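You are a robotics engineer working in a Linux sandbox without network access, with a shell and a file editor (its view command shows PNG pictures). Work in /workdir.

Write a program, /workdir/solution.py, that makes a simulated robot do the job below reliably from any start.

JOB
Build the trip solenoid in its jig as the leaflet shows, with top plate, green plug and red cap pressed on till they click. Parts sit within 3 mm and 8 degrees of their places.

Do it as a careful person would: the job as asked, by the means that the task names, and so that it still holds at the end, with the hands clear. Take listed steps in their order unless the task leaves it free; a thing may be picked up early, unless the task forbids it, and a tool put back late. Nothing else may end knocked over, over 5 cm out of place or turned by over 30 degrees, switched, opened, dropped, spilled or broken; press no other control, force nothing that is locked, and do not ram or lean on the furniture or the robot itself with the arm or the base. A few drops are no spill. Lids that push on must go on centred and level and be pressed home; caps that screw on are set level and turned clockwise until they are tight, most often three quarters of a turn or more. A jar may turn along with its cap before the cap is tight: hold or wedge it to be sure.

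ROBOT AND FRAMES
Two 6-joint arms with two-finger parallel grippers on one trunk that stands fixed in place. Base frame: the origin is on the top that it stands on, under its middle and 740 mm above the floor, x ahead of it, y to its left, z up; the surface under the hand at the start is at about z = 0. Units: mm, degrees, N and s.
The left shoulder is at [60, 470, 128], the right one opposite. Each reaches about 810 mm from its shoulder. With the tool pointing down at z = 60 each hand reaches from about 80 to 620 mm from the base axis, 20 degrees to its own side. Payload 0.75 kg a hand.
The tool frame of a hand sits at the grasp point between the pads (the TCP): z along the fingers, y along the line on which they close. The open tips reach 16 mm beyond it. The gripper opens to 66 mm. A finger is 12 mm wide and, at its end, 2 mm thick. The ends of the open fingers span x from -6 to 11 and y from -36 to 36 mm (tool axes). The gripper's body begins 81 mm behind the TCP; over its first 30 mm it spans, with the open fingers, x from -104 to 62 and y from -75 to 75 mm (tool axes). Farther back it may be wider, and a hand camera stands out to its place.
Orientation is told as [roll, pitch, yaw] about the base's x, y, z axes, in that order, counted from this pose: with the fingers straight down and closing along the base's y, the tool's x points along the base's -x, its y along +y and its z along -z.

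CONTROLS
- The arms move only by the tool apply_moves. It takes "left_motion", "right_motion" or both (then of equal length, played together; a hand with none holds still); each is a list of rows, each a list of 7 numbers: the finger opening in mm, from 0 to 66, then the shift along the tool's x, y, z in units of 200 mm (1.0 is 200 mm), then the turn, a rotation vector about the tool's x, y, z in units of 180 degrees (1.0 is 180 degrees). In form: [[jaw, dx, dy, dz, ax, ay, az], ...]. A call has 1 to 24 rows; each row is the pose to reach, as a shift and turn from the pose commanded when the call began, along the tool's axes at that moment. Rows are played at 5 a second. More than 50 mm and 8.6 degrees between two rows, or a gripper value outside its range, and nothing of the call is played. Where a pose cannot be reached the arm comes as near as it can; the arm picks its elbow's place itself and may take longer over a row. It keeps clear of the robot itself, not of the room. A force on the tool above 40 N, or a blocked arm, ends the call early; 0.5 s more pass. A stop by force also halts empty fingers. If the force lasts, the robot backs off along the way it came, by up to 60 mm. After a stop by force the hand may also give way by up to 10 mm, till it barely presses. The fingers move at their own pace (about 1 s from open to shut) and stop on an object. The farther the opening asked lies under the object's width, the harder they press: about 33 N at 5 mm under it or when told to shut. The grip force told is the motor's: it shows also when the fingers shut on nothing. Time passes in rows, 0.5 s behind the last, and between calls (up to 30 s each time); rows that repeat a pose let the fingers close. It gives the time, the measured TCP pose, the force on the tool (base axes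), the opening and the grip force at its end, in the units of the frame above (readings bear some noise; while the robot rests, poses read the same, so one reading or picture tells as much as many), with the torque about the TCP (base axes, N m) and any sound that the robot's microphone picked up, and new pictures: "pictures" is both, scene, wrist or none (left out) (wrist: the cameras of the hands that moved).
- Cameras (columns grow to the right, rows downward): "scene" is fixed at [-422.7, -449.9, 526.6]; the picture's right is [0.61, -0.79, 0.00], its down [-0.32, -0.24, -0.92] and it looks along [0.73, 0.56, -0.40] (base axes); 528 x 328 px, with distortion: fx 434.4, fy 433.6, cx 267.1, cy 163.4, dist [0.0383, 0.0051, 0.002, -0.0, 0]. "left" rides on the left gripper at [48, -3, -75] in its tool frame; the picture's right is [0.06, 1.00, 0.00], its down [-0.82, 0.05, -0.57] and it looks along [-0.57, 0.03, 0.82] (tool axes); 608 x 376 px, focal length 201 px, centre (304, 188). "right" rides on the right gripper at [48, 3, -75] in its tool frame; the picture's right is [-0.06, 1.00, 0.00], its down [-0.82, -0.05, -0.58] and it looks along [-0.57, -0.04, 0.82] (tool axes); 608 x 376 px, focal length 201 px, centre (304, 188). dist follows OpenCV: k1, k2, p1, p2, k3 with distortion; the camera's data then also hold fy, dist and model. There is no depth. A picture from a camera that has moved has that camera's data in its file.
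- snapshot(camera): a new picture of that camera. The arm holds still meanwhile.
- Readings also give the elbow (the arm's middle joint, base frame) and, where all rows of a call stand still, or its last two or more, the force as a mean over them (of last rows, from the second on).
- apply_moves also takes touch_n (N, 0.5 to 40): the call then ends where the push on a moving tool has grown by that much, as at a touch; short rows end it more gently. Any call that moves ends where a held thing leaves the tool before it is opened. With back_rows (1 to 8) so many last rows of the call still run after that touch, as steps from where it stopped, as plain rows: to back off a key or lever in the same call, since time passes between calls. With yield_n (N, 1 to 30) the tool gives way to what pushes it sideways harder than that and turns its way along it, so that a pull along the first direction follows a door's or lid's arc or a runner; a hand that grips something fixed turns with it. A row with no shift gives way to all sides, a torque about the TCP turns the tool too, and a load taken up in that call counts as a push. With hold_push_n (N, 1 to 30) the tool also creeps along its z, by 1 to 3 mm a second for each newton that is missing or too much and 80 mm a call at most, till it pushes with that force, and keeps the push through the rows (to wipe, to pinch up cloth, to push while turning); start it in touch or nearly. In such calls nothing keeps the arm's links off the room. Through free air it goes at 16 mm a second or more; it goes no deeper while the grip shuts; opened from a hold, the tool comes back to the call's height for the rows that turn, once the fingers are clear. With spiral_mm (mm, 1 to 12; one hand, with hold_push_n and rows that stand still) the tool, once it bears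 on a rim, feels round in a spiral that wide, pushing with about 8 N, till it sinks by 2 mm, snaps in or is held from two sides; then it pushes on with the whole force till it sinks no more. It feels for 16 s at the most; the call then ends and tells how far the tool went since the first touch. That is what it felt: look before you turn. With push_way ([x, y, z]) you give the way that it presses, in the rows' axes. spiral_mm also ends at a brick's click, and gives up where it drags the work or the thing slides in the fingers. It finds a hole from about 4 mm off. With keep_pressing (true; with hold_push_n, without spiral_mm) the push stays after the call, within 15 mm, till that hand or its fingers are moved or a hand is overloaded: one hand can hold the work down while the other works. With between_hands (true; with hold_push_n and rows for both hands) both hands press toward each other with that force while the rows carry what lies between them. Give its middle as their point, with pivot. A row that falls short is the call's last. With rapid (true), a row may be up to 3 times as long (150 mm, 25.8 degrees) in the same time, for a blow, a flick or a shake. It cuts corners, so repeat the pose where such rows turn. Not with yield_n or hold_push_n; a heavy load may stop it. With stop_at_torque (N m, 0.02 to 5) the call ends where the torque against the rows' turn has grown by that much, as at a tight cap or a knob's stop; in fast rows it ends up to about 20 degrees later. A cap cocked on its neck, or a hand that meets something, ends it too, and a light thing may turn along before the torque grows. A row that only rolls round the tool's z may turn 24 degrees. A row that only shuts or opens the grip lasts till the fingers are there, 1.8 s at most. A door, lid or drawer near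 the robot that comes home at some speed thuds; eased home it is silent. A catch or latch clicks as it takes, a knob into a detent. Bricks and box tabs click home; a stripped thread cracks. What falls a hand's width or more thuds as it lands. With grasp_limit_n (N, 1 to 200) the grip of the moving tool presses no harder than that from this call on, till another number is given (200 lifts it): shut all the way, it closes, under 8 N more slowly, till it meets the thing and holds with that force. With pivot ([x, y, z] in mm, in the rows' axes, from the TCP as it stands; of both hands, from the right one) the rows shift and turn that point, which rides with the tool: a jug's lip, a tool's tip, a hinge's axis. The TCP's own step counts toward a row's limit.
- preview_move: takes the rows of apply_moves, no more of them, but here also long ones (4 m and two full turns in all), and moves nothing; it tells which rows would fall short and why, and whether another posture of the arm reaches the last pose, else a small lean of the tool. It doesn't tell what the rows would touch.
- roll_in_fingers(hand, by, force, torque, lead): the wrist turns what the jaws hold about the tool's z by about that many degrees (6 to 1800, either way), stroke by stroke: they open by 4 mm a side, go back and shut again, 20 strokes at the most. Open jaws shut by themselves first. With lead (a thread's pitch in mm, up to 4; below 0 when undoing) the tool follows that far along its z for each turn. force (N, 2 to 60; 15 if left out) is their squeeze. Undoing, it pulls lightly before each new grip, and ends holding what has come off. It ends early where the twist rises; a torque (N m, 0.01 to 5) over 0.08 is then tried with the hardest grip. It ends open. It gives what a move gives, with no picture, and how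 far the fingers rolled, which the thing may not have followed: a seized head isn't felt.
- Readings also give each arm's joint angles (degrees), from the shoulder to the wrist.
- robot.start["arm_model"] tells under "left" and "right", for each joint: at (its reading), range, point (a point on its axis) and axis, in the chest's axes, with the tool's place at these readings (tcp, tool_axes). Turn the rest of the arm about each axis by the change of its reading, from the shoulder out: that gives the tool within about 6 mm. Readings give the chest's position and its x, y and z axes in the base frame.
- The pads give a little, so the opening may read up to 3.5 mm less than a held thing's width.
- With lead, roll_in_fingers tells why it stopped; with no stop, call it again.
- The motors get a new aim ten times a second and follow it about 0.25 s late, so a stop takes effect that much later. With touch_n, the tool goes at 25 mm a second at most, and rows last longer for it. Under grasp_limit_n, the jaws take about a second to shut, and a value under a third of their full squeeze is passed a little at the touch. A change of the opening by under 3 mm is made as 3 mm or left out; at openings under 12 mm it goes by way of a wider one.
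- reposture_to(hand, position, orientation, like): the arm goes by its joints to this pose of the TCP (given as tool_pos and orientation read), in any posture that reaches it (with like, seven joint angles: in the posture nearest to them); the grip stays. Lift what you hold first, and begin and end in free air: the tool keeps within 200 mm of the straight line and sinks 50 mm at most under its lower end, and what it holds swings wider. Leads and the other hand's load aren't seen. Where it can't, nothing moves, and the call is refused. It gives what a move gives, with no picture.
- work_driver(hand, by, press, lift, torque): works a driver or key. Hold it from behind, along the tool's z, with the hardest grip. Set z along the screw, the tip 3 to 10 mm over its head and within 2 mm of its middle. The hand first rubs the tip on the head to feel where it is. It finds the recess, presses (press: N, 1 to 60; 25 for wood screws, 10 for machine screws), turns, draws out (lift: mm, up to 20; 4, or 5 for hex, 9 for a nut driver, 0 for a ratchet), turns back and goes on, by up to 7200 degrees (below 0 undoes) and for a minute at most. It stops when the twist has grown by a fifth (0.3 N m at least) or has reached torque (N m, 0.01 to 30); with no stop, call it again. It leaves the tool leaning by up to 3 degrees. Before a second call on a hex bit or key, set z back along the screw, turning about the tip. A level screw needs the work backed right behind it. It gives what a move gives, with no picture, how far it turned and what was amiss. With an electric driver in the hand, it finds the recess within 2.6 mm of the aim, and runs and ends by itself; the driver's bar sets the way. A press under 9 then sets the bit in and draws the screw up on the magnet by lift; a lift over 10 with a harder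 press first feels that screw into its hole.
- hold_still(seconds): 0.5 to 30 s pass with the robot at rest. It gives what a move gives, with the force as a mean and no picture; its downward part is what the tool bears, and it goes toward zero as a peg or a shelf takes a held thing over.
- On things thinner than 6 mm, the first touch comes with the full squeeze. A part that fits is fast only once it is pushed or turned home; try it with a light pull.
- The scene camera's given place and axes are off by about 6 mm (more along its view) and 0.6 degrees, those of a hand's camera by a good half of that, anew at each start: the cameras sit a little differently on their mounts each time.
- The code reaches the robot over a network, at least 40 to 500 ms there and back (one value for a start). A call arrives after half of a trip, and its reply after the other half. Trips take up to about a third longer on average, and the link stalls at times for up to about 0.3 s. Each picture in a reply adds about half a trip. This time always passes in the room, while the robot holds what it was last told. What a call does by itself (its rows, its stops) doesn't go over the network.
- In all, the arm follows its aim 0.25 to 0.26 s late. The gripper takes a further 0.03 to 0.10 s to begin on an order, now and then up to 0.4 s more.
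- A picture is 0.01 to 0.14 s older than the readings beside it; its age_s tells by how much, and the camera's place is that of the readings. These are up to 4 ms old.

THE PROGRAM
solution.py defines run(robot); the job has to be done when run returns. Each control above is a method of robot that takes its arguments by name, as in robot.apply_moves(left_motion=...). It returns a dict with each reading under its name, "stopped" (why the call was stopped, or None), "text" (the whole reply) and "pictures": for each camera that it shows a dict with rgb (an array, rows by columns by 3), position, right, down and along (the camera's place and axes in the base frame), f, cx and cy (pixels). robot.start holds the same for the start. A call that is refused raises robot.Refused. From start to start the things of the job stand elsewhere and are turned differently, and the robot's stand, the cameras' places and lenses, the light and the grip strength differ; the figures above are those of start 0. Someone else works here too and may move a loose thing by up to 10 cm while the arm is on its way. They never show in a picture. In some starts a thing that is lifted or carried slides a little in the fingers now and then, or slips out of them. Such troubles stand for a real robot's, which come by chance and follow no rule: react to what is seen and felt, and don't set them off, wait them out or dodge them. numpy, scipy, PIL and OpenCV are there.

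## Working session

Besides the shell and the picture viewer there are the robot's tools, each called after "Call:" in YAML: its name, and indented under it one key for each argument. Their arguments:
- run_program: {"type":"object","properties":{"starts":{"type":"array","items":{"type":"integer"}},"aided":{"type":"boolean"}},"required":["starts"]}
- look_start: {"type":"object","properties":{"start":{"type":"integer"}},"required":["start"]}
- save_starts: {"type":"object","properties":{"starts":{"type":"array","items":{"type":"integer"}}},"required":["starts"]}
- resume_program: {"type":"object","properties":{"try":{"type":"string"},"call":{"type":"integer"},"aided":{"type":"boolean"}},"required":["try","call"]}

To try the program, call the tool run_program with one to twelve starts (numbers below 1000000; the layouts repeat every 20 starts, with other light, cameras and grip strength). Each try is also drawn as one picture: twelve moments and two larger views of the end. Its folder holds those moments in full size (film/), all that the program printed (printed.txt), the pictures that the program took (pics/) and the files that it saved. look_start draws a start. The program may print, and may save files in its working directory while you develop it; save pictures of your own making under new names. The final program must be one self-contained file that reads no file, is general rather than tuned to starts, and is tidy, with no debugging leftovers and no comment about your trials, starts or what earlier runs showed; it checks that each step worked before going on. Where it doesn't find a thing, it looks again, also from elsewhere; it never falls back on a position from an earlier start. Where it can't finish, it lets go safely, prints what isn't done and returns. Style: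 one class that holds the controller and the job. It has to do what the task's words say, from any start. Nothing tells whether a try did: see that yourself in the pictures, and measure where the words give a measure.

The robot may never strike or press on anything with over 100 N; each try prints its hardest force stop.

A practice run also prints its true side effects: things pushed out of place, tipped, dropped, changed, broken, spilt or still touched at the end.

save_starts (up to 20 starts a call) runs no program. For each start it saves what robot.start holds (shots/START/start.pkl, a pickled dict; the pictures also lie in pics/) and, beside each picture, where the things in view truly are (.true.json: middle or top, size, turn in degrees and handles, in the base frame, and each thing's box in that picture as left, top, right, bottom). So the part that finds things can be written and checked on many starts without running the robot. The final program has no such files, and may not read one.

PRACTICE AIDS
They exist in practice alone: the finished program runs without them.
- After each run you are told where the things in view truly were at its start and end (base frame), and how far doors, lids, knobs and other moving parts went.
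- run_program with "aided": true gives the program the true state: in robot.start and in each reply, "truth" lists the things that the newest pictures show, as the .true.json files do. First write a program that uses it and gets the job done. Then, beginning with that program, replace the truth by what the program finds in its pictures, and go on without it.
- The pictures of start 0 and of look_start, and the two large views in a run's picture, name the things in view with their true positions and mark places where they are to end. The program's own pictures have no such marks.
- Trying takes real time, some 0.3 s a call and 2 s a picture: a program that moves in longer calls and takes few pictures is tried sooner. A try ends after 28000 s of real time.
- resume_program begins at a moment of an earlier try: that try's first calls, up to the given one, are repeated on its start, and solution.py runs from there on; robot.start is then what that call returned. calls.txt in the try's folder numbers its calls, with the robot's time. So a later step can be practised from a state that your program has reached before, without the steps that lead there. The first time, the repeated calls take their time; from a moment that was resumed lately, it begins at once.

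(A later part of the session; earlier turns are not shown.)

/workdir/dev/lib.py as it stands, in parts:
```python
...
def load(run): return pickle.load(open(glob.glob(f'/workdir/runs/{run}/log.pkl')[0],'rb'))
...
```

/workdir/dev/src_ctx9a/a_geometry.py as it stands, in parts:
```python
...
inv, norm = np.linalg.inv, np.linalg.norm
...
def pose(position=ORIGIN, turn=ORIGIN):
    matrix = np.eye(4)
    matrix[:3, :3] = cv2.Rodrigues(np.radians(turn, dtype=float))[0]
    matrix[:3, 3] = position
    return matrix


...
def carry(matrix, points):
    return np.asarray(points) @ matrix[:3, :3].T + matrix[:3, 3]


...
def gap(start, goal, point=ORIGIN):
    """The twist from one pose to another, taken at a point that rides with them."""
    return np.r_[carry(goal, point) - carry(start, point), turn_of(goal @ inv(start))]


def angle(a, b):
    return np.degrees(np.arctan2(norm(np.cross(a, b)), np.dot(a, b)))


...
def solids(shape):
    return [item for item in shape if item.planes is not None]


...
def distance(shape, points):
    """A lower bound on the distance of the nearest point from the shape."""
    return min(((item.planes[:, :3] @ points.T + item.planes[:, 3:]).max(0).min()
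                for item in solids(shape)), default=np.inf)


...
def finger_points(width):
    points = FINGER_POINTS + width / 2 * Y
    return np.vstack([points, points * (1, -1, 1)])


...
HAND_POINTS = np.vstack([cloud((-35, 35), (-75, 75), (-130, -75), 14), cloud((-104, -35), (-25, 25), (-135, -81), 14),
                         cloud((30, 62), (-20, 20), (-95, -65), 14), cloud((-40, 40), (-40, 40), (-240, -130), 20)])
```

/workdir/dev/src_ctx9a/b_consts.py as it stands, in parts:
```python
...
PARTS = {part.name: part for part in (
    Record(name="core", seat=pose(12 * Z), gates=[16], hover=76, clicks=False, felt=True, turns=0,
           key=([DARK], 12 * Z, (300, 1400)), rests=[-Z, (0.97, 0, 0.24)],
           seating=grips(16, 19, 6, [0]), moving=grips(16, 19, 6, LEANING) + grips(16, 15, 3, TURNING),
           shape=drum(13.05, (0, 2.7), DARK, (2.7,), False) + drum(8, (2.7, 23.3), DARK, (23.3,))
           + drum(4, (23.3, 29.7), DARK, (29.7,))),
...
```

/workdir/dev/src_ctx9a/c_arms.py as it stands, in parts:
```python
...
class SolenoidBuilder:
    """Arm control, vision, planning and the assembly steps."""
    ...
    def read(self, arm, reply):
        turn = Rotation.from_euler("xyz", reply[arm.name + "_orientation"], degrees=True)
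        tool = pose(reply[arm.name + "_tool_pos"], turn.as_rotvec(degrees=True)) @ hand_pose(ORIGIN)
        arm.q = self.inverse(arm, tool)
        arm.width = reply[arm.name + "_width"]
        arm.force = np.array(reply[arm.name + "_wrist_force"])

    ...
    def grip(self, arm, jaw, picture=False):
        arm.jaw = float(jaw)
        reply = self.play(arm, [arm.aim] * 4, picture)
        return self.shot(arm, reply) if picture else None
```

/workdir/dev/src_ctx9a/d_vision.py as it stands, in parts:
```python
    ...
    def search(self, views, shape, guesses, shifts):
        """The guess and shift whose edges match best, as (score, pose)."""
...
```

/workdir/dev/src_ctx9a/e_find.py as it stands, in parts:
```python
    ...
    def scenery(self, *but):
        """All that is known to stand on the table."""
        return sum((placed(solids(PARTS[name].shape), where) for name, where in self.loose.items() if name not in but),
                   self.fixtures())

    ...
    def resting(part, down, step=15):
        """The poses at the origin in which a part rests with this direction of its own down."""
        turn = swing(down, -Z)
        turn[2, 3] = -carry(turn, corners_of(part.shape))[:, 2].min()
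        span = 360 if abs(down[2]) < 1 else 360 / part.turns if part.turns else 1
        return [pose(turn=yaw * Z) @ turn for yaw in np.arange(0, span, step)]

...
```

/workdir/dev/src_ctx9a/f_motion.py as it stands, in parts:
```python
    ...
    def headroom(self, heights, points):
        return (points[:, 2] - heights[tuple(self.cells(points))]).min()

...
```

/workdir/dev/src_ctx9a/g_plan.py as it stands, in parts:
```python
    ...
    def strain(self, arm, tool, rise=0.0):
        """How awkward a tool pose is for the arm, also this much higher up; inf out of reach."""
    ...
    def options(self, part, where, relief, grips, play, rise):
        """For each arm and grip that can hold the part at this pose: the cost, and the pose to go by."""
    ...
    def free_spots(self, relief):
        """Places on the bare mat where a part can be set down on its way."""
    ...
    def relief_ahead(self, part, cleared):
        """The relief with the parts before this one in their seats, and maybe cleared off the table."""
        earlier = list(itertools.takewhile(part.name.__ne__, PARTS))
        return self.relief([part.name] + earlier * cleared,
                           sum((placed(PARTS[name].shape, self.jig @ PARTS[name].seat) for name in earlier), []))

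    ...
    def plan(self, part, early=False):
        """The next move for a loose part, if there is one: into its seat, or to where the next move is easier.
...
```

```bash
cd /workdir && md5sum solution.py && ls runs | tail -12 && ls runs/040_start300 runs/040_start300/film
```

```text
3161739994e29da12731177886dbefd1  solution.py
038_start203
039_start203
040_start300
040_start301
040_start302
040_start303
040_start304
040_start305
040_start306
040_start307
040_start308
040_start309
runs/040_start300:
calls.txt
film
film.png
pics
printed.txt
solution.py

runs/040_start300/film:
00_0s.png
01_40s.png
02_68s.png
03_114s.png
04_164s.png
05_210s.png
06_293s.png
07_370s.png
08_510s.png
09_705s.png
10_789s.png
11_900s.png
```

View /workdir/runs/040_start300/film.png

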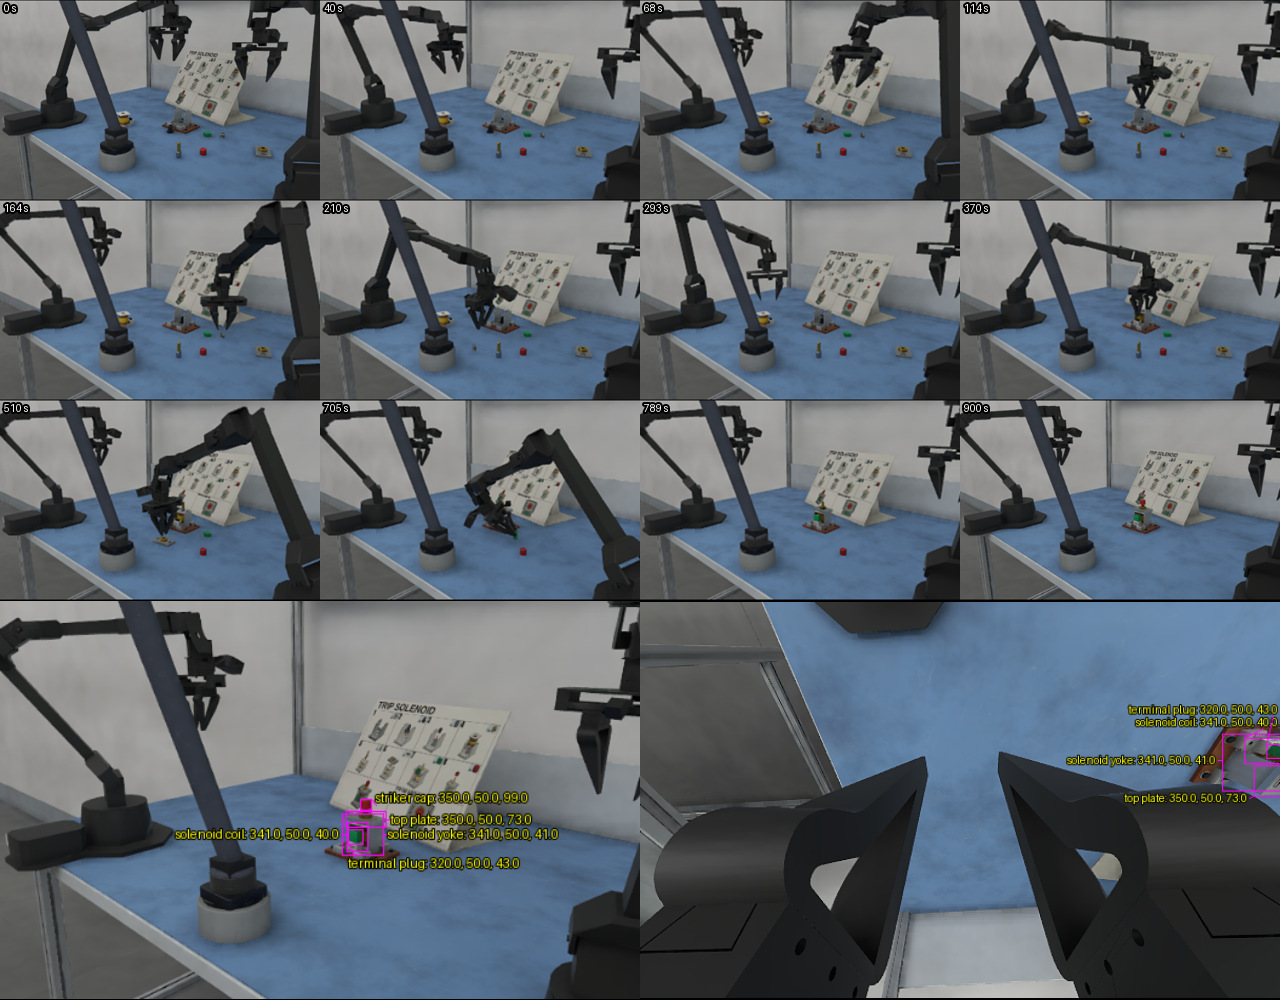

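Call:
run_program:
  starts: [310,311,312,313,314,315,316,317,318,319]

```text
start 310: the program ran to its end; ended at 627 s after 266 calls; force stops 0; side effects: none; picture: runs/041_start310/film.png
truly, at the start (base frame, mm): iron core middle [394.0, 145.0, 16.0], turned 83.0 degrees; return spring middle [299.0, 371.0, 8.0], turned 137.0 degrees; solenoid coil middle [133.0, 211.0, 24.0], turned 111.0 degrees; solenoid plunger middle [294.0, 251.0, 24.0], turned 31.0 degrees; top plate middle [155.0, 38.0, 8.0], turned 106.0 degrees; terminal plug middle [166.0, 117.0, 7.0], turned -2.0 degrees; striker cap middle [274.0, -228.0, 9.0], turned 133.0 degrees; solenoid yoke middle [292.0, 100.0, 41.0], turned -90.0 degrees; leaflet middle [540.0, 65.0, 133.0], turned -94.0 degrees
truly, at the end (base frame, mm): solenoid coil middle [292.0, 99.0, 40.0], turned -90.0 degrees; top plate middle [300.0, 100.0, 73.0], turned 90.0 degrees; terminal plug middle [270.0, 99.0, 43.0], turned 90.0 degrees; striker cap middle [300.0, 100.0, 99.0], turned 163.0 degrees; solenoid yoke middle [292.0, 100.0, 41.0], turned -90.0 degrees
The solenoid is built.

start 311: the program ran to its end; ended at 691 s after 298 calls; force stops 0; side effects: none; picture: runs/041_start311/film.png
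truly, at the start (base frame, mm): iron core middle [255.0, 126.0, 16.0], turned -3.0 degrees; return spring middle [376.0, 297.0, 8.0], turned -54.0 degrees; solenoid coil middle [326.0, 229.0, 24.0], turned -180.0 degrees; solenoid plunger middle [280.0, 194.0, 24.0], turned 11.0 degrees; top plate middle [402.0, -42.0, 8.0], turned -159.0 degrees; terminal plug middle [202.0, 24.0, 7.0], turned -168.0 degrees; striker cap middle [271.0, 54.0, 9.0], turned -86.0 degrees; solenoid yoke middle [342.0, 100.0, 41.0], turned -90.0 degrees; leaflet middle [612.0, 115.0, 133.0], turned -74.0 degrees
truly, at the end (base frame, mm): solenoid coil middle [341.0, 100.0, 40.0], turned -89.0 degrees; top plate middle [350.0, 100.0, 73.0], turned -90.0 degrees; terminal plug middle [320.0, 99.0, 43.0], turned 92.0 degrees; striker cap middle [350.0, 100.0, 99.0], turned -151.0 degrees; solenoid yoke middle [342.0, 100.0, 41.0], turned -90.0 degrees
The solenoid is built.

start 312: the program ran to its end; ended at 811 s after 327 calls; force stops 0; side effects: none; picture: runs/041_start312/film.png
truly, at the start (base frame, mm): iron core middle [361.0, 92.0, 16.0], turned -15.0 degrees; return spring middle [284.0, -49.0, 8.0], turned -177.0 degrees; solenoid coil middle [380.0, 185.0, 24.0], turned -142.0 degrees; solenoid plunger middle [276.0, 112.0, 24.0], turned -126.0 degrees; top plate middle [128.0, -261.0, 8.0], turned -29.0 degrees; terminal plug middle [355.0, -260.0, 7.0], turned -36.0 degrees; striker cap middle [168.0, -189.0, 9.0], turned 5.0 degrees; solenoid yoke middle [342.0, -50.0, 41.0], turned -90.0 degrees; leaflet middle [594.0, -81.0, 133.0], turned -91.0 degrees
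truly, at the end (base frame, mm): solenoid coil middle [340.0, -50.0, 40.0], turned -89.0 degrees; solenoid plunger middle [350.0, -50.0, 76.0], turned -156.0 degrees; top plate middle [350.0, -50.0, 73.0], turned -90.0 degrees; terminal plug middle [319.0, -50.0, 43.0], turned 90.0 degrees; striker cap middle [350.0, -50.0, 99.0], turned 5.0 degrees; solenoid yoke middle [342.0, -50.0, 41.0], turned -90.0 degrees
The solenoid is built.

start 313: the program ran to its end; ended at 648 s after 268 calls; force stops 0; side effects: none; picture: runs/041_start313/film.png
truly, at the start (base frame, mm): iron core middle [204.0, 187.0, 16.0], turned 54.0 degrees; return spring middle [162.0, -102.0, 8.0], turned -108.0 degrees; solenoid coil middle [286.0, 210.0, 24.0], turned 86.0 degrees; solenoid plunger middle [8.0, 116.0, 24.0], turned 135.0 degrees; top plate middle [300.0, -105.0, 8.0], turned -121.0 degrees; terminal plug middle [320.0, 91.0, 7.0], turned -29.0 degrees; striker cap middle [110.0, 123.0, 9.0], turned 58.0 degrees; leaflet middle [492.0, 141.0, 133.0], turned -84.0 degrees; solenoid yoke middle [242.0, 100.0, 41.0], turned -90.0 degrees
truly, at the end (base frame, mm): solenoid coil middle [242.0, 99.0, 40.0], turned -89.0 degrees; solenoid plunger middle [251.0, 99.0, 76.0], turned 31.0 degrees; top plate middle [250.0, 100.0, 73.0], turned -90.0 degrees; terminal plug middle [220.0, 99.0, 43.0], turned 91.0 degrees; striker cap middle [251.0, 99.0, 99.0], turned 59.0 degrees; solenoid yoke middle [242.0, 100.0, 41.0], turned -90.0 degrees; leaflet middle [492.0, 141.0, 133.0], turned -84.0 degrees
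The solenoid is built.

start 314: the program ran to its end; ended at 649 s after 258 calls; force stops 0; side effects: none; picture: runs/041_start314/film.png
truly, at the start (base frame, mm): iron core middle [422.0, -39.0, 16.0], turned 72.0 degrees; return spring middle [281.0, -146.0, 8.0], turned 19.0 degrees; solenoid coil middle [389.0, 183.0, 24.0], turned -37.0 degrees; solenoid plunger middle [211.0, -190.0, 24.0], turned -82.0 degrees; top plate middle [429.0, -410.0, 8.0], turned 167.0 degrees; terminal plug middle [267.0, -392.0, 7.0], turned -96.0 degrees; striker cap middle [430.0, -325.0, 9.0], turned 29.0 degrees; solenoid yoke middle [342.0, -100.0, 41.0], turned -90.0 degrees; leaflet middle [594.0, -23.0, 133.0], turned -97.0 degrees
truly, at the end (base frame, mm): solenoid coil middle [341.0, -101.0, 40.0], turned -90.0 degrees; top plate middle [350.0, -100.0, 73.0], turned -90.0 degrees; terminal plug middle [319.0, -101.0, 43.0], turned 90.0 degrees; solenoid yoke middle [341.0, -100.0, 41.0], turned -90.0 degrees
The solenoid is built.

start 315: the program ran to its end; ended at 629 s after 275 calls; force stops 0; side effects: none; picture: runs/041_start315/film.png
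truly, at the start (base frame, mm): iron core middle [106.0, -14.0, 16.0], turned -18.0 degrees; return spring middle [227.0, 64.0, 8.0], turned -14.0 degrees; solenoid coil middle [303.0, 205.0, 24.0], turned 76.0 degrees; solenoid plunger middle [385.0, -168.0, 24.0], turned 13.0 degrees; top plate middle [193.0, -108.0, 8.0], turned 5.0 degrees; terminal plug middle [293.0, 89.0, 7.0], turned 104.0 degrees; striker cap middle [490.0, -197.0, 9.0], turned -16.0 degrees; leaflet middle [509.0, 108.0, 133.0], turned -82.0 degrees; solenoid yoke middle [292.0, 0.0, 41.0], turned -90.0 degrees
truly, at the end (base frame, mm): solenoid coil middle [292.0, 1.0, 40.0], turned -90.0 degrees; solenoid plunger middle [300.0, 0.0, 76.0], turned 28.0 degrees; top plate middle [300.0, 0.0, 73.0], turned -90.0 degrees; terminal plug middle [270.0, 1.0, 43.0], turned -91.0 degrees; striker cap middle [300.0, 0.0, 99.0], turned 118.0 degrees; leaflet middle [509.0, 108.0, 133.0], turned -82.0 degrees
The solenoid is built.

start 316: the program ran to its end; ended at 794 s after 316 calls; force stops 0; side effects: none; picture: runs/041_start316/film.png
truly, at the start (base frame, mm): iron core middle [181.0, 285.0, 16.0], turned -70.0 degrees; return spring middle [360.0, 198.0, 8.0], turned 119.0 degrees; solenoid coil middle [398.0, 453.0, 24.0], turned 42.0 degrees; solenoid plunger middle [452.0, 171.0, 24.0], turned 124.0 degrees; top plate middle [274.0, -17.0, 8.0], turned -103.0 degrees; terminal plug middle [426.0, -214.0, 7.0], turned -31.0 degrees; striker cap middle [158.0, -102.0, 9.0], turned -113.0 degrees; solenoid yoke middle [342.0, 100.0, 41.0], turned -90.0 degrees
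truly, at the end (base frame, mm): solenoid coil middle [341.0, 100.0, 40.0], turned -89.0 degrees; top plate middle [350.0, 100.0, 73.0], turned -90.0 degrees; terminal plug middle [319.0, 100.0, 43.0], turned 91.0 degrees; striker cap middle [350.0, 100.0, 99.0], turned 113.0 degrees; solenoid yoke middle [341.0, 100.0, 41.0], turned -90.0 degrees
Trying again: the left arm was stopped (stopped in row 5 (left hand): the held thing left the tool; the commanded pose is now the measured one)
Trying again: the left arm was stopped (stopped in row 7 (left hand): the held thing left the tool; the commanded pose is now the measured one)
The solenoid is built.

start 317: the program ran to its end; ended at 713 s after 270 calls; force stops 0; side effects: none; picture: runs/041_start317/film.png
truly, at the start (base frame, mm): iron core middle [121.0, 1.0, 16.0], turned -112.0 degrees; return spring middle [165.0, -81.0, 8.0], turned -177.0 degrees; solenoid coil middle [121.0, 72.0, 24.0], turned -50.0 degrees; solenoid plunger middle [180.0, -30.0, 24.0], turned -102.0 degrees; top plate middle [215.0, -139.0, 8.0], turned 180.0 degrees; terminal plug middle [254.0, -30.0, 7.0], turned -166.0 degrees; striker cap middle [144.0, -129.0, 9.0], turned -177.0 degrees; leaflet middle [452.0, -3.0, 133.0], turned -107.0 degrees; solenoid yoke middle [242.0, 50.0, 41.0], turned -90.0 degrees
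truly, at the end (base frame, mm): solenoid coil middle [242.0, 49.0, 40.0], turned -90.0 degrees; solenoid plunger middle [216.0, -17.0, 8.0], turned 85.0 degrees; top plate middle [319.0, 166.0, 8.0], turned -91.0 degrees; terminal plug middle [254.0, -30.0, 7.0], turned -166.0 degrees; striker cap middle [144.0, -129.0, 9.0], turned -177.0 degrees; solenoid yoke middle [242.0, 50.0, 41.0], turned -90.0 degrees
Trying again: the left arm was stopped (stopped in row 4 (left hand): the held thing left the tool; the commanded pose is now the measured one)
Trying again: no way is found to take the plunger where it lies
Trying again: no way is found to take the plunger where it lies
Trying again: no way is found to take the plunger where it lies
Trying again: no way is found to take the plunger where it lies
Trying again: no way is found to take the plunger where it lies
Trying again: no way is found to take the plunger where it lies
Trying again: no way is found to take the plunger where it lies
Trying again: no way is found to take the plunger where it lies
Trying again: no way is found to take the plunger where it lies
Trying again: no way is found to take the plunger where it lies
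Trying again: no way is found to take the plunger where it lies
Trying again: no way is found to take the plunger where it lies
Trying again: no way is found to take the plunger where it lies
Trying again: no way is found to take the plunger where it lies
Trying again: no way is found to take the plunger where it lies
Trying again: no way is found to take the plunger where it lies
Not done, as too many tries have failed. Still to be put in: plunger, plate, plug, cap.

start 318: the program ran to its end; ended at 700 s after 312 calls; force stops 0; side effects: none; picture: runs/041_start318/film.png
truly, at the start (base frame, mm): iron core middle [238.0, -14.0, 16.0], turned 37.0 degrees; return spring middle [328.0, 173.0, 8.0], turned -121.0 degrees; solenoid coil middle [266.0, 147.0, 24.0], turned 121.0 degrees; solenoid plunger middle [285.0, -135.0, 24.0], turned 27.0 degrees; top plate middle [397.0, -65.0, 8.0], turned -32.0 degrees; terminal plug middle [189.0, 98.0, 7.0], turned 60.0 degrees; striker cap middle [280.0, -75.0, 9.0], turned 97.0 degrees; solenoid yoke middle [342.0, 50.0, 41.0], turned -90.0 degrees; leaflet middle [588.0, 15.0, 133.0], turned -82.0 degrees
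truly, at the end (base frame, mm): solenoid coil middle [341.0, 50.0, 40.0], turned -90.0 degrees; solenoid plunger middle [351.0, 50.0, 76.0], turned 59.0 degrees; top plate middle [350.0, 50.0, 73.0], turned 90.0 degrees; terminal plug middle [320.0, 50.0, 43.0], turned 90.0 degrees; striker cap middle [351.0, 50.0, 99.0], turned 113.0 degrees; solenoid yoke middle [342.0, 50.0, 41.0], turned -90.0 degrees
The solenoid is built.

start 319: the program ran to its end; ended at 616 s after 266 calls; force stops 0; side effects: none; picture: runs/041_start319/film.png
truly, at the start (base frame, mm): iron core middle [111.0, -153.0, 16.0], turned 78.0 degrees; return spring middle [183.0, -160.0, 8.0], turned 127.0 degrees; solenoid coil middle [95.0, 138.0, 24.0], turned -85.0 degrees; solenoid plunger middle [301.0, -119.0, 24.0], turned -52.0 degrees; top plate middle [244.0, -210.0, 8.0], turned 177.0 degrees; terminal plug middle [174.0, -339.0, 7.0], turned -1.0 degrees; striker cap middle [191.0, -271.0, 9.0], turned 53.0 degrees; leaflet middle [456.0, -125.0, 133.0], turned -83.0 degrees; solenoid yoke middle [242.0, -100.0, 41.0], turned -90.0 degrees
truly, at the end (base frame, mm): solenoid coil middle [241.0, -99.0, 40.0], turned -91.0 degrees; solenoid plunger middle [251.0, -100.0, 76.0], turned -143.0 degrees; top plate middle [250.0, -100.0, 73.0], turned -90.0 degrees; terminal plug middle [220.0, -99.0, 43.0], turned 89.0 degrees; striker cap middle [251.0, -100.0, 99.0], turned 67.0 degrees; solenoid yoke middle [242.0, -100.0, 41.0], turned -90.0 degrees; leaflet middle [456.0, -125.0, 133.0], turned -83.0 degrees
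The solenoid is built.
```

```bash
cd /workdir; cat dev/noplan.py | head -60; cat dev/lib.py | head -30; ls runs/041_start317/pics | tail -8; ls runs/041_start314/pics | tail -4; python - <<'E'
import cv2, glob, numpy as np
a=sorted(glob.glob('runs/041_start317/pics/*.png')); b=sorted(glob.glob('runs/041_start314/pics/*.png'))
f=cv2.imread('runs/041_start314/film.png')[600:,:640]
ims=[cv2.imread(a[-1]),cv2.imread(a[-2]),cv2.imread(b[-1]),cv2.resize(f,(608,376))]
cv2.imwrite('pics/m.png',np.vstack([np.hstack(ims[:2]),np.hstack(ims[2:])]))
E
```

```text
from lib import *
def state(run,n):
    ds=[d for d in pickle.load(open(f'runs/{run}/data.pkl','rb'))[0] if d['kind']=='examine' and d['n']<=n]; d=ds[-1]
    st=sorted((int(f.split('_')[-1][:-4]),f) for f in glob.glob(f'runs/{run}/state_*.pkl')); f=[f for k,f in st if k<=n][-1]
    j=SolenoidBuilder.__new__(SolenoidBuilder); j.__dict__.update(pickle.load(open(f,'rb')))
    j.loose=dict(d['loose']); j.loose[d['name']]=d['pose']; j.seated={k:PARTS[k].seat for k in d['seated']}
    return j,PARTS[d['name']]
CASES=(('033_start61',186),('033_start63',170),('033_start64',120),('032_start46',213))
if __name__=='__main__':
  for run,n in CASES:
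    j,part=state(run,n); print(run,part.name,j.loose[part.name][:3].round(2).tolist(),'leaflet',j.leaflet[:2,3],turn_of(j.leaflet)); print({k:v[:2,3].round().tolist() for k,v in j.loose.items()})
    relief=j.relief([part.name]); grips=part.seating+part.moving; where=j.loose[part.name]
    tk=j.options(part,where,relief,grips,14,40); print(' taking',{k:round(float(v[0]),1) for k,v in tk.items()})
    seen=set()
    for turn in np.arange(0,360,360/(part.turns or 24)):
        twin=where@pose(turn=turn*Z)
        for i,g in enumerate(grips):
            tool=twin@g.tool
            if tool[2,2]<-.58 and abs(tool[2,1])<.12:
                tips,hand=carry(tool,finger_points(g.width+14)),carry(tool,HAND_POINTS)
                print('  ',i,turn,f'tilt {angle(tool[:3,2],-Z):.0f} tips {j.headroom(relief.tight,tips):.1f} hand {j.headroom(relief.fair,hand):.1f}',[round(float(j.strain(a,tool,40)),1) for a in j.arms],[round(float(j.strain(a,tool,0)),1) for a in j.arms])
    m=j.plan(part); print(' plan',m and (m.arm.name,m.cost,m.goal[:3,3]))
import pickle,glob,json,sys,time,numpy as np
from PIL import Image, ImageDraw
np.set_printoptions(precision=2, suppress=True, linewidth=200)
import os; os.chdir('/workdir')
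exec(''.join(open(f).read() for f in sorted(glob.glob('/workdir/src/*.py'))))
def load(run): return pickle.load(open(glob.glob(f'/workdir/runs/{run}/log.pkl')[0],'rb'))
def layout(s):
    T={}
    for f in glob.glob(f'shots/{s%20}/**/*.true.json',recursive=True):
        for t in json.load(open(f))['things']: T[t['name'].split()[-1]]=t
    return T
def shots_of(j,log):
    out=[]
    for k,r in enumerate(log):
        for a in j.arms:
            if a.name+'_tool_pos' in r and a.name in r.get('pictures',{}):
                j.read(a,r); s=j.shot(a,r); s.k=k; s.reply=r; out.append(s)
    return out
def sheet(ims,cols,out='pics/m.png'):
    ims=[Image.fromarray(i) if isinstance(i,np.ndarray) else i for i in ims]
    W=max(i.width for i in ims);H=max(i.height for i in ims)
    M=Image.new('RGB',(W*cols,H*((len(ims)+cols-1)//cols)))
    for i,im in enumerate(ims): M.paste(im,((i%cols)*W,(i//cols)*H))
    M.save(out)
SURV=sorted(x.split('/')[1] for x in glob.glob('runs/01[01]_start*'))
PAL=np.array([[40,60,120],[255,0,0],[0,255,0],[255,255,0],[255,140,0],[0,0,0],[230,230,230],[90,0,90]],'u1')
def overlay(j,view,shape,half=None,size=400,centre=None,labels=False):
    P,uv,n=j.outline(view,shape)
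    off,g=j.nearest_edges(j.smoothed(view.shot),uv,n,1.5) if len(uv) else ([],[])
    if not len(uv): half=half or 150; centre=(304,188) if centre is None else centre
306_right.json
306_right.png
307_right.json
307_right.png
311_right.json
311_right.png
312_right.json
312_right.png
289_right.json
289_right.png
299_right.json
299_right.png
```

View /workdir/pics/m.png

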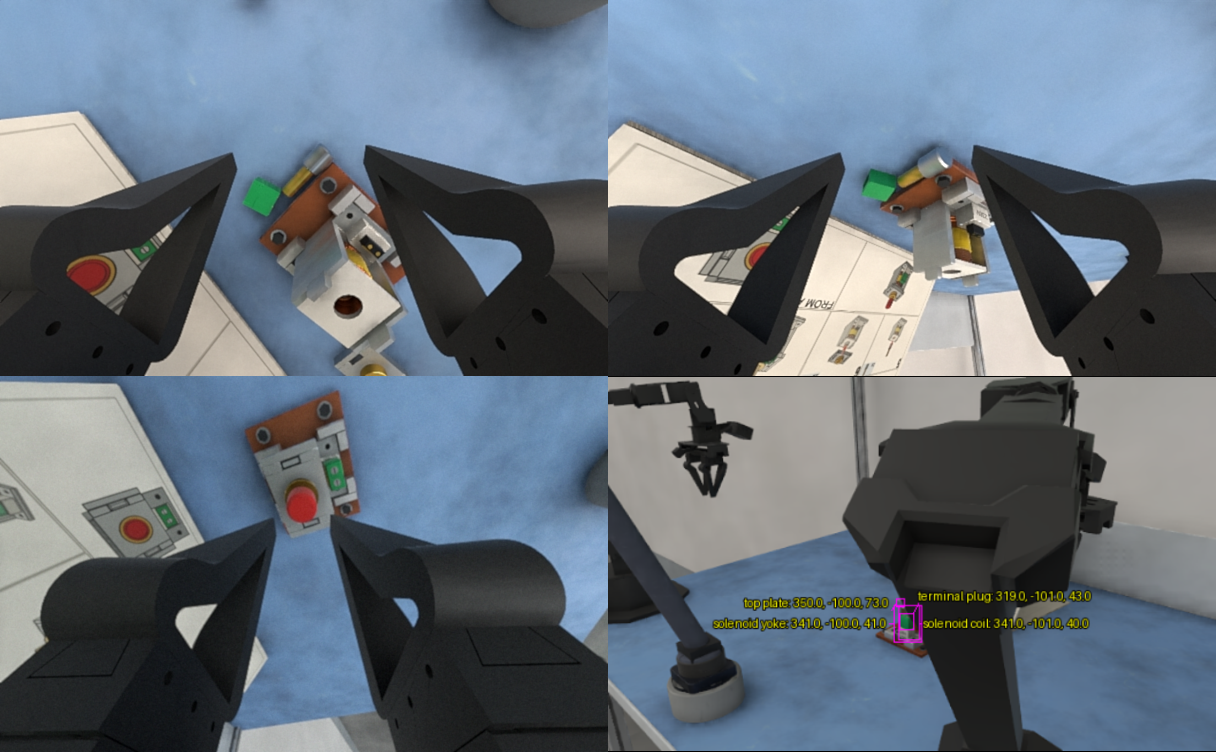

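```bash
cd /workdir && python - <<'E'
import glob,re,os
for f in sorted(glob.glob('runs/0[23]*/trace.txt')):
    L=open(f).read().split('\n')
    for i,l in enumerate(L):
        if 'TEXT stopped' in l and 'left the tool' in l:
            h=[x for x in L[:i] if ' hold ' in x][-1:]; p=[x for x in L[:i] if 'PLAN' in x][-1:]; c=[x for x in L[:i] if 'CALIB' in x][-1:]
            e=[x for x in L[i:] if 'EXAMINE' in x or 'INJIG' in x][:1]
            t=lambda x: re.sub(r'\.0\b','',x[0].split('truth')[-1])[:60] if x else ''
            print(f.split('/')[1], l.split(']')[0][1:], re.search(r'row \d+',l).group(), p and p[0].split('PLAN')[1].split()[0], c and c[0].split('CALIB')[1].split(']')[0], '|', t(h), '->', t(e))
E
cat dev/body_edge.py; grep -n "left the tool" -B3 runs/041_start317/calls.txt | cut -c1-200 | head; sed -n 150,156p runs/041_start317/calls.txt | cut -c1-200
```

```text
021_start7 111 row 4 plunger [] | @110 [421, 50, 58] z[34, 82] tilt0 yaw151 -> @117 [424, 49, 24] z[0, 48] tilt0 yaw143
025_start14 34 row 5 core [] | @33 [422, -41, 42] z[26, 57] tilt1 yaw72 -> @41 [415, -47, 16] z[0, 31] tilt0 yaw95
029_start11 131 row 4 plate  [350.05  95.56 | @130 [401, -44, 27] z[18, 36] tilt2 yaw-159 -> @139 [401, -45, 8] z[0, 16] tilt0 yaw-160
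032_start52 184 row 4 plate  [344.06 -49.54 | @183 [128, -262, 45] z[37, 53] tilt1 yaw-29 -> @194 [128, -262, 8] z[0, 16] tilt0 yaw-30
032_start55 127 row 5 plunger  [302.9   1.1 | @126 [385, -168, 58] z[34, 82] tilt0 yaw13 -> @134 [384, -166, 24] z[0, 48] tilt0 yaw11
036_start170 157 row 5 plate  [298.31  98.99 | @156 [155, 38, 45] z[37, 53] tilt0 yaw106 -> @166 [155, 38, 8] z[0, 16] tilt0 yaw106
036_start174 143 row 8 plate  [ 349.55 -100.1  | @142 [429, -409, 8] z[0, 16] tilt0 yaw167 -> @150 [431, -410, 8] z[0, 16] tilt0 yaw167
037_start200 29 row 9 core [] | @28 [272, 44, 16] z[0, 31] tilt0 yaw-66 -> @34 [271, 48, 16] z[0, 31] tilt0 yaw-73
037_start200 144 row 10 plunger  [352.05  48.61 | @143 [143, -105, 24] z[0, 48] tilt0 yaw98 -> @149 [143, -106, 24] z[0, 48] tilt0 yaw99
037_start200 155 row 6 plunger  [352.05  48.61 | @154 [143, -107, 24] z[0, 48] tilt0 yaw99 -> @164 [144, -109, 24] z[0, 48] tilt0 yaw106
037_start206 124 row 7 plunger  [290.93  45.31 | @123 [313, 231, 24] z[0, 48] tilt0 yaw-156 -> @131 [312, 232, 24] z[0, 48] tilt0 yaw-149
037_start206 166 row 8 plate  [291.03  45.04 | @165 [216, -147, 8] z[0, 16] tilt0 yaw154 -> @174 [216, -150, 8] z[0, 16] tilt0 yaw155
037_start206 180 row 5 plate  [291.03  45.04 | @179 [215, -151, 38] z[30, 46] tilt1 yaw154 -> @188 [217, -151, 8] z[0, 16] tilt0 yaw154
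037_start217 97 row 4 plate [] | @96 [170, -57, 30] z[22, 39] tilt1 yaw-120 -> @124 [251, 49, 27] z[11, 42] tilt0 yaw-169
039_start203 184 row 6 plate  [349.75  48.97 | @183 [291, 239, 8] z[0, 16] tilt0 yaw-120 -> @192 [291, 239, 8] z[0, 16] tilt0 yaw-120
def body(j):
    j.robot.n = 204
    for a in j.arms: j.read(a, j.robot.start); j.resync(a); a.jaw = float(a.width); a.parked = a.name == 'left'
    j.loose.pop('plug'); j.lost['plug'] = pose((240, -99, 0))
    j.build()
150 376.5 s apply_moves
151 376.6 s snapshot
152 379.1 s apply_moves
153 381.4 s apply_moves
154 382.8 s apply_moves
155 384.4 s apply_moves
156 387.1 s apply_moves
```

```bash
cd /workdir && nproc && ls runs/036_start170 runs/037_start200 | head -40 && cat > dev/mc.py <<'E'
"""Monte Carlo of the planner: a part has slipped and come to rest somewhere near its place."""
from lib import *
import multiprocessing as mp, copy
RUNS = sorted(glob.glob('runs/036_start*') + glob.glob('runs/037_start20[0-7]'))
def states():
    out = []
    for run in RUNS:
        for f in sorted(glob.glob(run + '/state_*.pkl'), key=lambda f: int(f.split('_')[-1][:-4])):
            out.append(f)
    return out
STATES = states()
def surface(shape):
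    pts = []
    for it in solids(shape):
        c = it.corners; r = np.random.default_rng(0); a, b = r.integers(len(c), size=(2, 60)); t = r.random((60, 1))
        pts += [c, c[a] * t + c[b] * (1 - t)]
    return np.vstack(pts)
def case(seed):
    rng = np.random.default_rng(seed); f = STATES[rng.integers(len(STATES))]
    j = SolenoidBuilder.__new__(SolenoidBuilder); j.__dict__.update(pickle.load(open(f, 'rb')))
    part = next(p for p in PARTS.values() if p.name not in j.seated)
    if part.name not in j.loose: return None
    home = j.loose.pop(part.name)[:3, 3] * (1, 1, 0); scen = j.scenery(); pts = surface(part.shape)
    rests = part.rests[:2] if rng.random() < .85 else part.rests
    down = rests[rng.integers(len(rests))] if rng.random() < .5 else rests[min(1, len(rests) - 1)] if part.name in ('plunger', 'spring', 'cap', 'core') else rests[0]
    rest = pose(turn=rng.uniform(0, 360) * Z) @ j.resting(part, down)[0]
    rest = pose(-carry(rest, pts).mean(0) * (1, 1, 0)) @ rest
    way = carry(pose(turn=rng.uniform(0, 360) * Z), X); far = rng.uniform(10, 90); last = None; touch = False
    for d in np.arange(0, far, 1.):
        w = pose(home + d * way) @ rest
        if distance(scen, carry(w, pts)) < .3:
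            if last is not None: touch = True; break
        else: last = w
    if last is None: return None
    j.loose[part.name] = last
    return j, part, f, touch
def step(j, part):
    if hasattr(j, 'next_move'): return j.next_move(part, False)
    gaps = {name: norm(gap(where, j.loose[part.name])[:2]) for name, where in j.loose.items()}
    return next(filter(None, (j.plan(PARTS[name], name != part.name) for name in sorted(gaps, key=gaps.get) if gaps[name] < 110)), None)
def trial(seed):
    c = case(seed)
    if c is None: return None
    j, part, f, touch = c; log = []; t0 = time.process_time(); w = j.loose[part.name]
    for k in range(8):
        m = step(j, part)
        if m is None: log.append('NONE'); break
        log.append(m.part.name + ('!' if m.seats else '>' if m.grip is None else '') + ('' if m.grip is None else f"{m.grip.width:g}"))
        if m.seats: break
        j.loose[m.part.name] = m.goal
    return seed, part.name, bool(m and m.seats), touch, log, w[:3, 3].round().tolist(), round(w[2, 2], 1), round(time.process_time() - t0)
if __name__ == '__main__':
    seeds = eval(sys.argv[1]); cv2.setNumThreads(1)
    with mp.Pool(int(os.environ.get('P', 4))) as p: R = [r for r in p.imap_unordered(trial, seeds) if r]
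    R.sort(); pickle.dump(R, open('dev/mc.pkl', 'wb'))
    for r in R:
        if not r[2] or len(sys.argv) > 2: print(*r)
    print(len(R), 'cases', sum(not r[2] for r in R), 'fail; touching', sum(r[3] for r in R), sum(r[3] and not r[2] for r in R), 'moves', np.mean([len(r[4]) for r in R if r[2]]).round(2), 'cpu', np.mean([r[7] for r in R]).round(1))
    print([r[0] for r in R if not r[2]])
E
export OMP_NUM_THREADS=1 OPENBLAS_NUM_THREADS=1; time P=$(nproc) python dev/mc.py "range(40)"
```

```text
2
runs/036_start170:
calls.txt
data.pkl
film
film.png
ov
pics
printed.txt
solution.py
state_120.pkl
state_147.pkl
state_196.pkl
state_23.pkl
state_241.pkl
state_49.pkl
state_90.pkl
trace.txt

runs/037_start200:
calls.txt
data.pkl
film
film.png
ov
pics
printed.txt
solution.py
state_100.pkl
state_137.pkl
state_209.pkl
state_23.pkl
state_270.pkl
state_323.pkl
state_59.pkl
trace.txt
0 core False False ['plate25.6', 'plunger10', 'NONE'] [390.0, -41.0, 13.0] -0.2 3
2 plug False True ['NONE'] [193.0, 117.0, 6.0] 0.0 1
5 spring False True ['plunger10', 'NONE'] [465.0, -55.0, 7.0] 0.0 2
15 plate False False ['plug22', 'NONE'] [192.0, -160.0, 16.0] -1.0 2
16 plate False False ['cap20', 'NONE'] [383.0, -72.0, 16.0] -1.0 2
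23 plate False True ['cap20', 'NONE'] [292.0, -154.0, 16.0] -1.0 2
27 core False False ['plug22', 'plug22', 'NONE'] [176.0, 31.0, 13.0] -0.2 3
28 core False False ['coil42', 'coil42', 'coil42', 'coil42', 'coil42', 'coil42', 'coil42', 'coil42'] [335.0, -216.0, 13.0] -0.2 13
35 core False False ['NONE'] [387.0, 153.0, 13.0] -0.2 1
39 plunger False True ['NONE'] [402.0, 8.0, 8.0] 0.0 1
40 cases 10 fail; touching 8 4 moves 1.7 cpu 1.2
[0, 2, 5, 15, 16, 23, 27, 28, 35, 39]
real	0m49.361s
user	0m47.707s
sys	0m1.550s
```

```bash
cd /workdir && cat > dev/mc1.py <<'E'
from mc import *
for seed in eval(sys.argv[1]):
    j,part,f,touch=case(seed); print(seed,f,part.name,j.loose[part.name][:3,3].round(),'axis',j.loose[part.name][:3,2],'jig',j.jig[:2,3].round(),'leaflet',j.leaflet[:2,3]); print('  ',{k:v[:2,3].round().astype(int).tolist() for k,v in j.loose.items()})
    relief=j.relief([part.name]); grips=part.seating+part.moving; where=j.loose[part.name]
    tk=j.options(part,where,relief,grips,14,40); print('  taking',{k:round(float(v[0]),1) for k,v in tk.items()})
    for i,g in enumerate(grips):
      best=None
      for turn in np.arange(0,360,360/(part.turns or 24)):
            tool=where@pose(turn=turn*Z)@g.tool
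            if tool[2,2]<-.58 and abs(tool[2,1])<.2:
                tips,hand=carry(tool,finger_points(g.width+14)),carry(tool,HAND_POINTS)
                print('    ',i,turn,f'tilt {angle(tool[:3,2],-Z):.0f} tips {j.headroom(relief.tight,tips):.1f} hand {j.headroom(relief.fair,hand):.1f}',[round(float(j.strain(a,tool,40)),1) for a in j.arms])
    if len(sys.argv)>2:
      rel=j.relief_ahead(part,False)
      for spot in j.free_spots(rel):
        up=j.options(part,pose(spot)@j.resting(part,-Z)[0],rel,grips,14,40)
        ly=set()
        for r in j.resting(part,part.rests[1],30): ly|=set(j.options(part,pose(spot)@r,rel,grips,14,40))
        print('  spot',spot,'up',sorted(up),'lying',sorted(ly))
E
export OMP_NUM_THREADS=1 OPENBLAS_NUM_THREADS=1; cd dev; python mc1.py "[35]" 1 | sed 's/np.int64(\([0-9]*\))/\1/g'; python mc1.py "[0,27,28,2,5,39]"
```

```text
35 runs/036_start170/state_23.pkl core [387. 153.  13.] axis [ 0.92 -0.32 -0.24] jig [297.  99.] leaflet [444.  72.]
   {'coil': [123, 208], 'plate': [152, 36], 'plug': [164, 127], 'cap': [271, -228], 'plunger': [291, 250], 'spring': [299, 368], 'core': [387, 153]}
  taking {(0, 4): 1.3, (0, 11): 2.2}
     3 0.0 tilt 36 tips 3.8 hand -9.6 [1.3, inf]
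     4 0.0 tilt 26 tips 4.4 hand 10.9 [0.2, inf]
     5 0.0 tilt 14 tips 5.7 hand -109.1 [0.0, inf]
     6 0.0 tilt 54 tips -85.6 hand -264.1 [inf, inf]
     9 180.0 tilt 54 tips -64.3 hand -183.4 [inf, inf]
     10 180.0 tilt 14 tips 5.3 hand -21.2 [2.1, inf]
     11 180.0 tilt 26 tips 5.1 hand 9.6 [0.6, inf]
     12 180.0 tilt 36 tips -13.5 hand -11.4 [1.4, inf]
  spot [220. -50.   0.] up [(0, 0), (0, 1), (0, 2), (0, 6), (0, 7), (0, 8), (1, 0), (1, 1), (1, 2), (1, 6), (1, 7), (1, 8)] lying [(0, 3), (0, 4), (0, 5), (0, 10), (0, 11), (0, 12), (1, 3), (1, 4), (1, 5), (1, 10), (1, 11), (1, 12)]
  spot [290. -40.   0.] up [(0, 0), (0, 1), (0, 2), (0, 6), (0, 7), (0, 8), (1, 0), (1, 1), (1, 2), (1, 6), (1, 7), (1, 8)] lying [(0, 3), (0, 4), (0, 5), (0, 10), (0, 11), (0, 12), (1, 3), (1, 4), (1, 5), (1, 10), (1, 11), (1, 12)]
  spot [ 240. -100.    0.] up [(0, 1), (0, 2), (0, 6), (0, 7), (0, 8), (1, 0), (1, 1), (1, 2), (1, 6), (1, 7), (1, 8)] lying [(0, 3), (0, 4), (0, 5), (0, 10), (0, 11), (0, 12), (1, 3), (1, 4), (1, 5), (1, 10), (1, 11), (1, 12)]
  spot [360. 220.   0.] up [(0, 0), (0, 1), (0, 2), (0, 6), (0, 7), (0, 8)] lying [(0, 3), (0, 4), (0, 5), (0, 10), (0, 11), (0, 12)]
  spot [ 340. -270.    0.] up [(1, 0), (1, 1), (1, 2), (1, 6), (1, 7), (1, 8)] lying [(1, 3), (1, 4), (1, 5), (1, 10), (1, 11), (1, 12)]
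0 runs/037_start205/state_23.pkl core [390. -41.  13.] axis [ 0.97  0.1  -0.24] jig [296.  99.] leaflet [468. 116.]
   {'coil': [248, -33], 'plate': [350, -66], 'plug': [290, -148], 'cap': [139, -156], 'plunger': [352, -138], 'spring': [187, 314], 'core': [390, -41]}
  taking {(0, 3): 0.6, (1, 3): 0.5, (0, 4): 2.5, (1, 4): 0.3}
     3 0.0 tilt 36 tips 3.8 hand 35.5 [0.4, 0.3]
     4 0.0 tilt 26 tips 4.4 hand 46.5 [2.4, 0.2]
     5 0.0 tilt 14 tips 0.1 hand -135.2 [inf, inf]
     6 0.0 tilt 54 tips -112.0 hand -272.1 [inf, inf]
     9 180.0 tilt 54 tips -91.4 hand -194.2 [inf, inf]
     10 180.0 tilt 14 tips 5.3 hand -46.1 [inf, inf]
     11 180.0 tilt 26 tips 5.1 hand -0.1 [2.2, 0.4]
     12 180.0 tilt 36 tips 4.8 hand -24.4 [0.4, 0.4]
27 runs/036_start168/state_23.pkl core [176.  31.  13.] axis [-0.43  0.87 -0.24] jig [298.   0.] leaflet [460. -56.]
   {'coil': [271, 255], 'plate': [322, -111], 'plug': [201, 89], 'cap': [300, -202], 'plunger': [131, -149], 'spring': [216, 148], 'core': [176, 31]}
  taking {(1, 3): 1.5, (1, 4): 0.3, (0, 5): 4.5, (1, 5): 1.2, (0, 10): 0.5, (1, 10): 1.4, (0, 11): 0.2, (1, 11): 0.5, (0, 12): 3.2, (1, 12): 1.6}
     3 0.0 tilt 36 tips 3.8 hand 31.3 [inf, 0.3]
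     4 0.0 tilt 26 tips 4.4 hand 53.4 [inf, 0.2]
     5 0.0 tilt 14 tips 5.7 hand 75.9 [3.9, 0.7]
     6 0.0 tilt 54 tips 4.6 hand -20.0 [5.0, inf]
     9 180.0 tilt 54 tips 3.3 hand 7.0 [6.5, inf]
     10 180.0 tilt 14 tips 5.3 hand 71.1 [0.0, 0.9]
     11 180.0 tilt 26 tips 5.1 hand 41.0 [0.1, 0.4]
     12 180.0 tilt 36 tips 4.8 hand 21.9 [2.0, 0.4]
28 runs/037_start201/state_23.pkl core [ 335. -216.   13.] axis [ 0.95  0.2  -0.24] jig [343. -50.] leaflet [ 476. -152.]
   {'coil': [394, -151], 'plate': [276, 68], 'plug': [283, -326], 'cap': [196, -162], 'plunger': [450, 49], 'spring': [445, -56], 'core': [335, -216]}
  taking {(1, 3): 1.4, (1, 4): 0.7, (1, 5): 1.6, (1, 10): 2.2, (1, 11): 0.9, (1, 12): 1.3}
     3 0.0 tilt 36 tips 3.8 hand 37.3 [inf, 1.2]
     4 0.0 tilt 26 tips 4.4 hand 53.4 [inf, 0.6]
     5 0.0 tilt 14 tips 0.0 hand 38.5 [inf, 0.0]
     6 0.0 tilt 54 tips -32.9 hand -129.1 [inf, 2.8]
     9 180.0 tilt 54 tips -29.7 hand -106.4 [inf, 4.1]
     10 180.0 tilt 14 tips 5.3 hand 23.1 [inf, 1.1]
     11 180.0 tilt 26 tips 5.1 hand 47.9 [inf, 0.8]
     12 180.0 tilt 36 tips 4.8 hand 23.7 [inf, 1.1]
2 runs/037_start204/state_190.pkl plug [193. 117.   6.] axis [0.84 0.55 0.  ] jig [247.  49.] leaflet [372. 100.]
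   {'cap': [290, 240], 'plug': [193, 117]}
  taking {}
     1 0.0 tilt 50 tips -10.4 hand -68.6 [0.6, 0.5]
     2 0.0 tilt 40 tips -9.3 hand 25.3 [0.5, 0.3]
     3 0.0 tilt 0 tips -12.7 hand -4.5 [0.2, inf]
     4 0.0 tilt 40 tips -5.8 hand 11.6 [0.2, inf]
     5 0.0 tilt 50 tips -6.1 hand -17.3 [0.2, inf]
     6 180.0 tilt 50 tips -7.3 hand 11.1 [0.7, inf]
     7 180.0 tilt 40 tips -6.8 hand 25.3 [0.6, inf]
     8 180.0 tilt 0 tips -8.7 hand -4.5 [0.2, inf]
     9 180.0 tilt 40 tips -8.7 hand 11.6 [0.1, 0.4]
     10 180.0 tilt 50 tips -10.0 hand -79.3 [0.2, 0.5]
     14 180.0 tilt 20 tips -7.6 hand 2.6 [0.3, inf]
     15 0.0 tilt 20 tips -6.6 hand 1.6 [0.2, inf]
     16 180.0 tilt 20 tips -10.0 hand 3.3 [0.1, 0.4]
     17 0.0 tilt 20 tips -10.5 hand -2.2 [0.4, 0.1]
5 runs/037_start201/state_45.pkl spring [465. -55.   7.] axis [-0.22  0.97  0.  ] jig [343. -50.] leaflet [ 476. -152.]
   {'coil': [394, -151], 'plate': [276, 68], 'plug': [283, -326], 'cap': [196, -162], 'plunger': [450, 49], 'spring': [465, -55]}
  taking {}
     3 0.0 tilt 50 tips -91.5 hand -148.1 [inf, 0.5]
     4 0.0 tilt 40 tips -76.6 hand -131.0 [inf, 0.4]
     5 0.0 tilt 0 tips -23.2 hand -66.8 [inf, inf]
     6 0.0 tilt 40 tips -21.4 hand -57.5 [0.5, inf]
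     7 0.0 tilt 50 tips -28.8 hand -71.1 [0.9, inf]
     8 180.0 tilt 50 tips -24.0 hand -68.8 [0.8, inf]
     9 180.0 tilt 40 tips -22.4 hand -57.6 [0.2, inf]
     10 180.0 tilt 0 tips -26.6 hand -66.8 [inf, inf]
     11 180.0 tilt 40 tips -87.9 hand -133.0 [inf, 0.4]
     12 180.0 tilt 50 tips -104.2 hand -152.4 [inf, 0.4]
39 runs/037_start207/state_100.pkl plunger [402.   8.   8.] axis [-0.35  0.94  0.  ] jig [344.  48.] leaflet [488. -12.]
   {'plate': [369, -103], 'plug': [296, 143], 'cap': [228, -75], 'plunger': [402, 8]}
  taking {}
     3 0.0 tilt 50 tips -16.0 hand -5.0 [inf, 0.5]
     4 0.0 tilt 40 tips -16.0 hand 12.7 [inf, 0.3]
     5 0.0 tilt 0 tips -34.7 hand 25.0 [3.1, inf]
     6 0.0 tilt 40 tips -50.7 hand -10.0 [2.5, inf]
     7 0.0 tilt 50 tips -54.2 hand -24.9 [3.0, inf]
     8 180.0 tilt 50 tips -53.0 hand -13.8 [3.2, inf]
     9 180.0 tilt 40 tips -49.7 hand -21.6 [2.2, inf]
     10 180.0 tilt 0 tips -34.7 hand 15.0 [0.3, inf]
     11 180.0 tilt 40 tips -15.0 hand 11.2 [inf, 0.3]
     12 180.0 tilt 50 tips -16.6 hand -12.5 [inf, 0.4]
```

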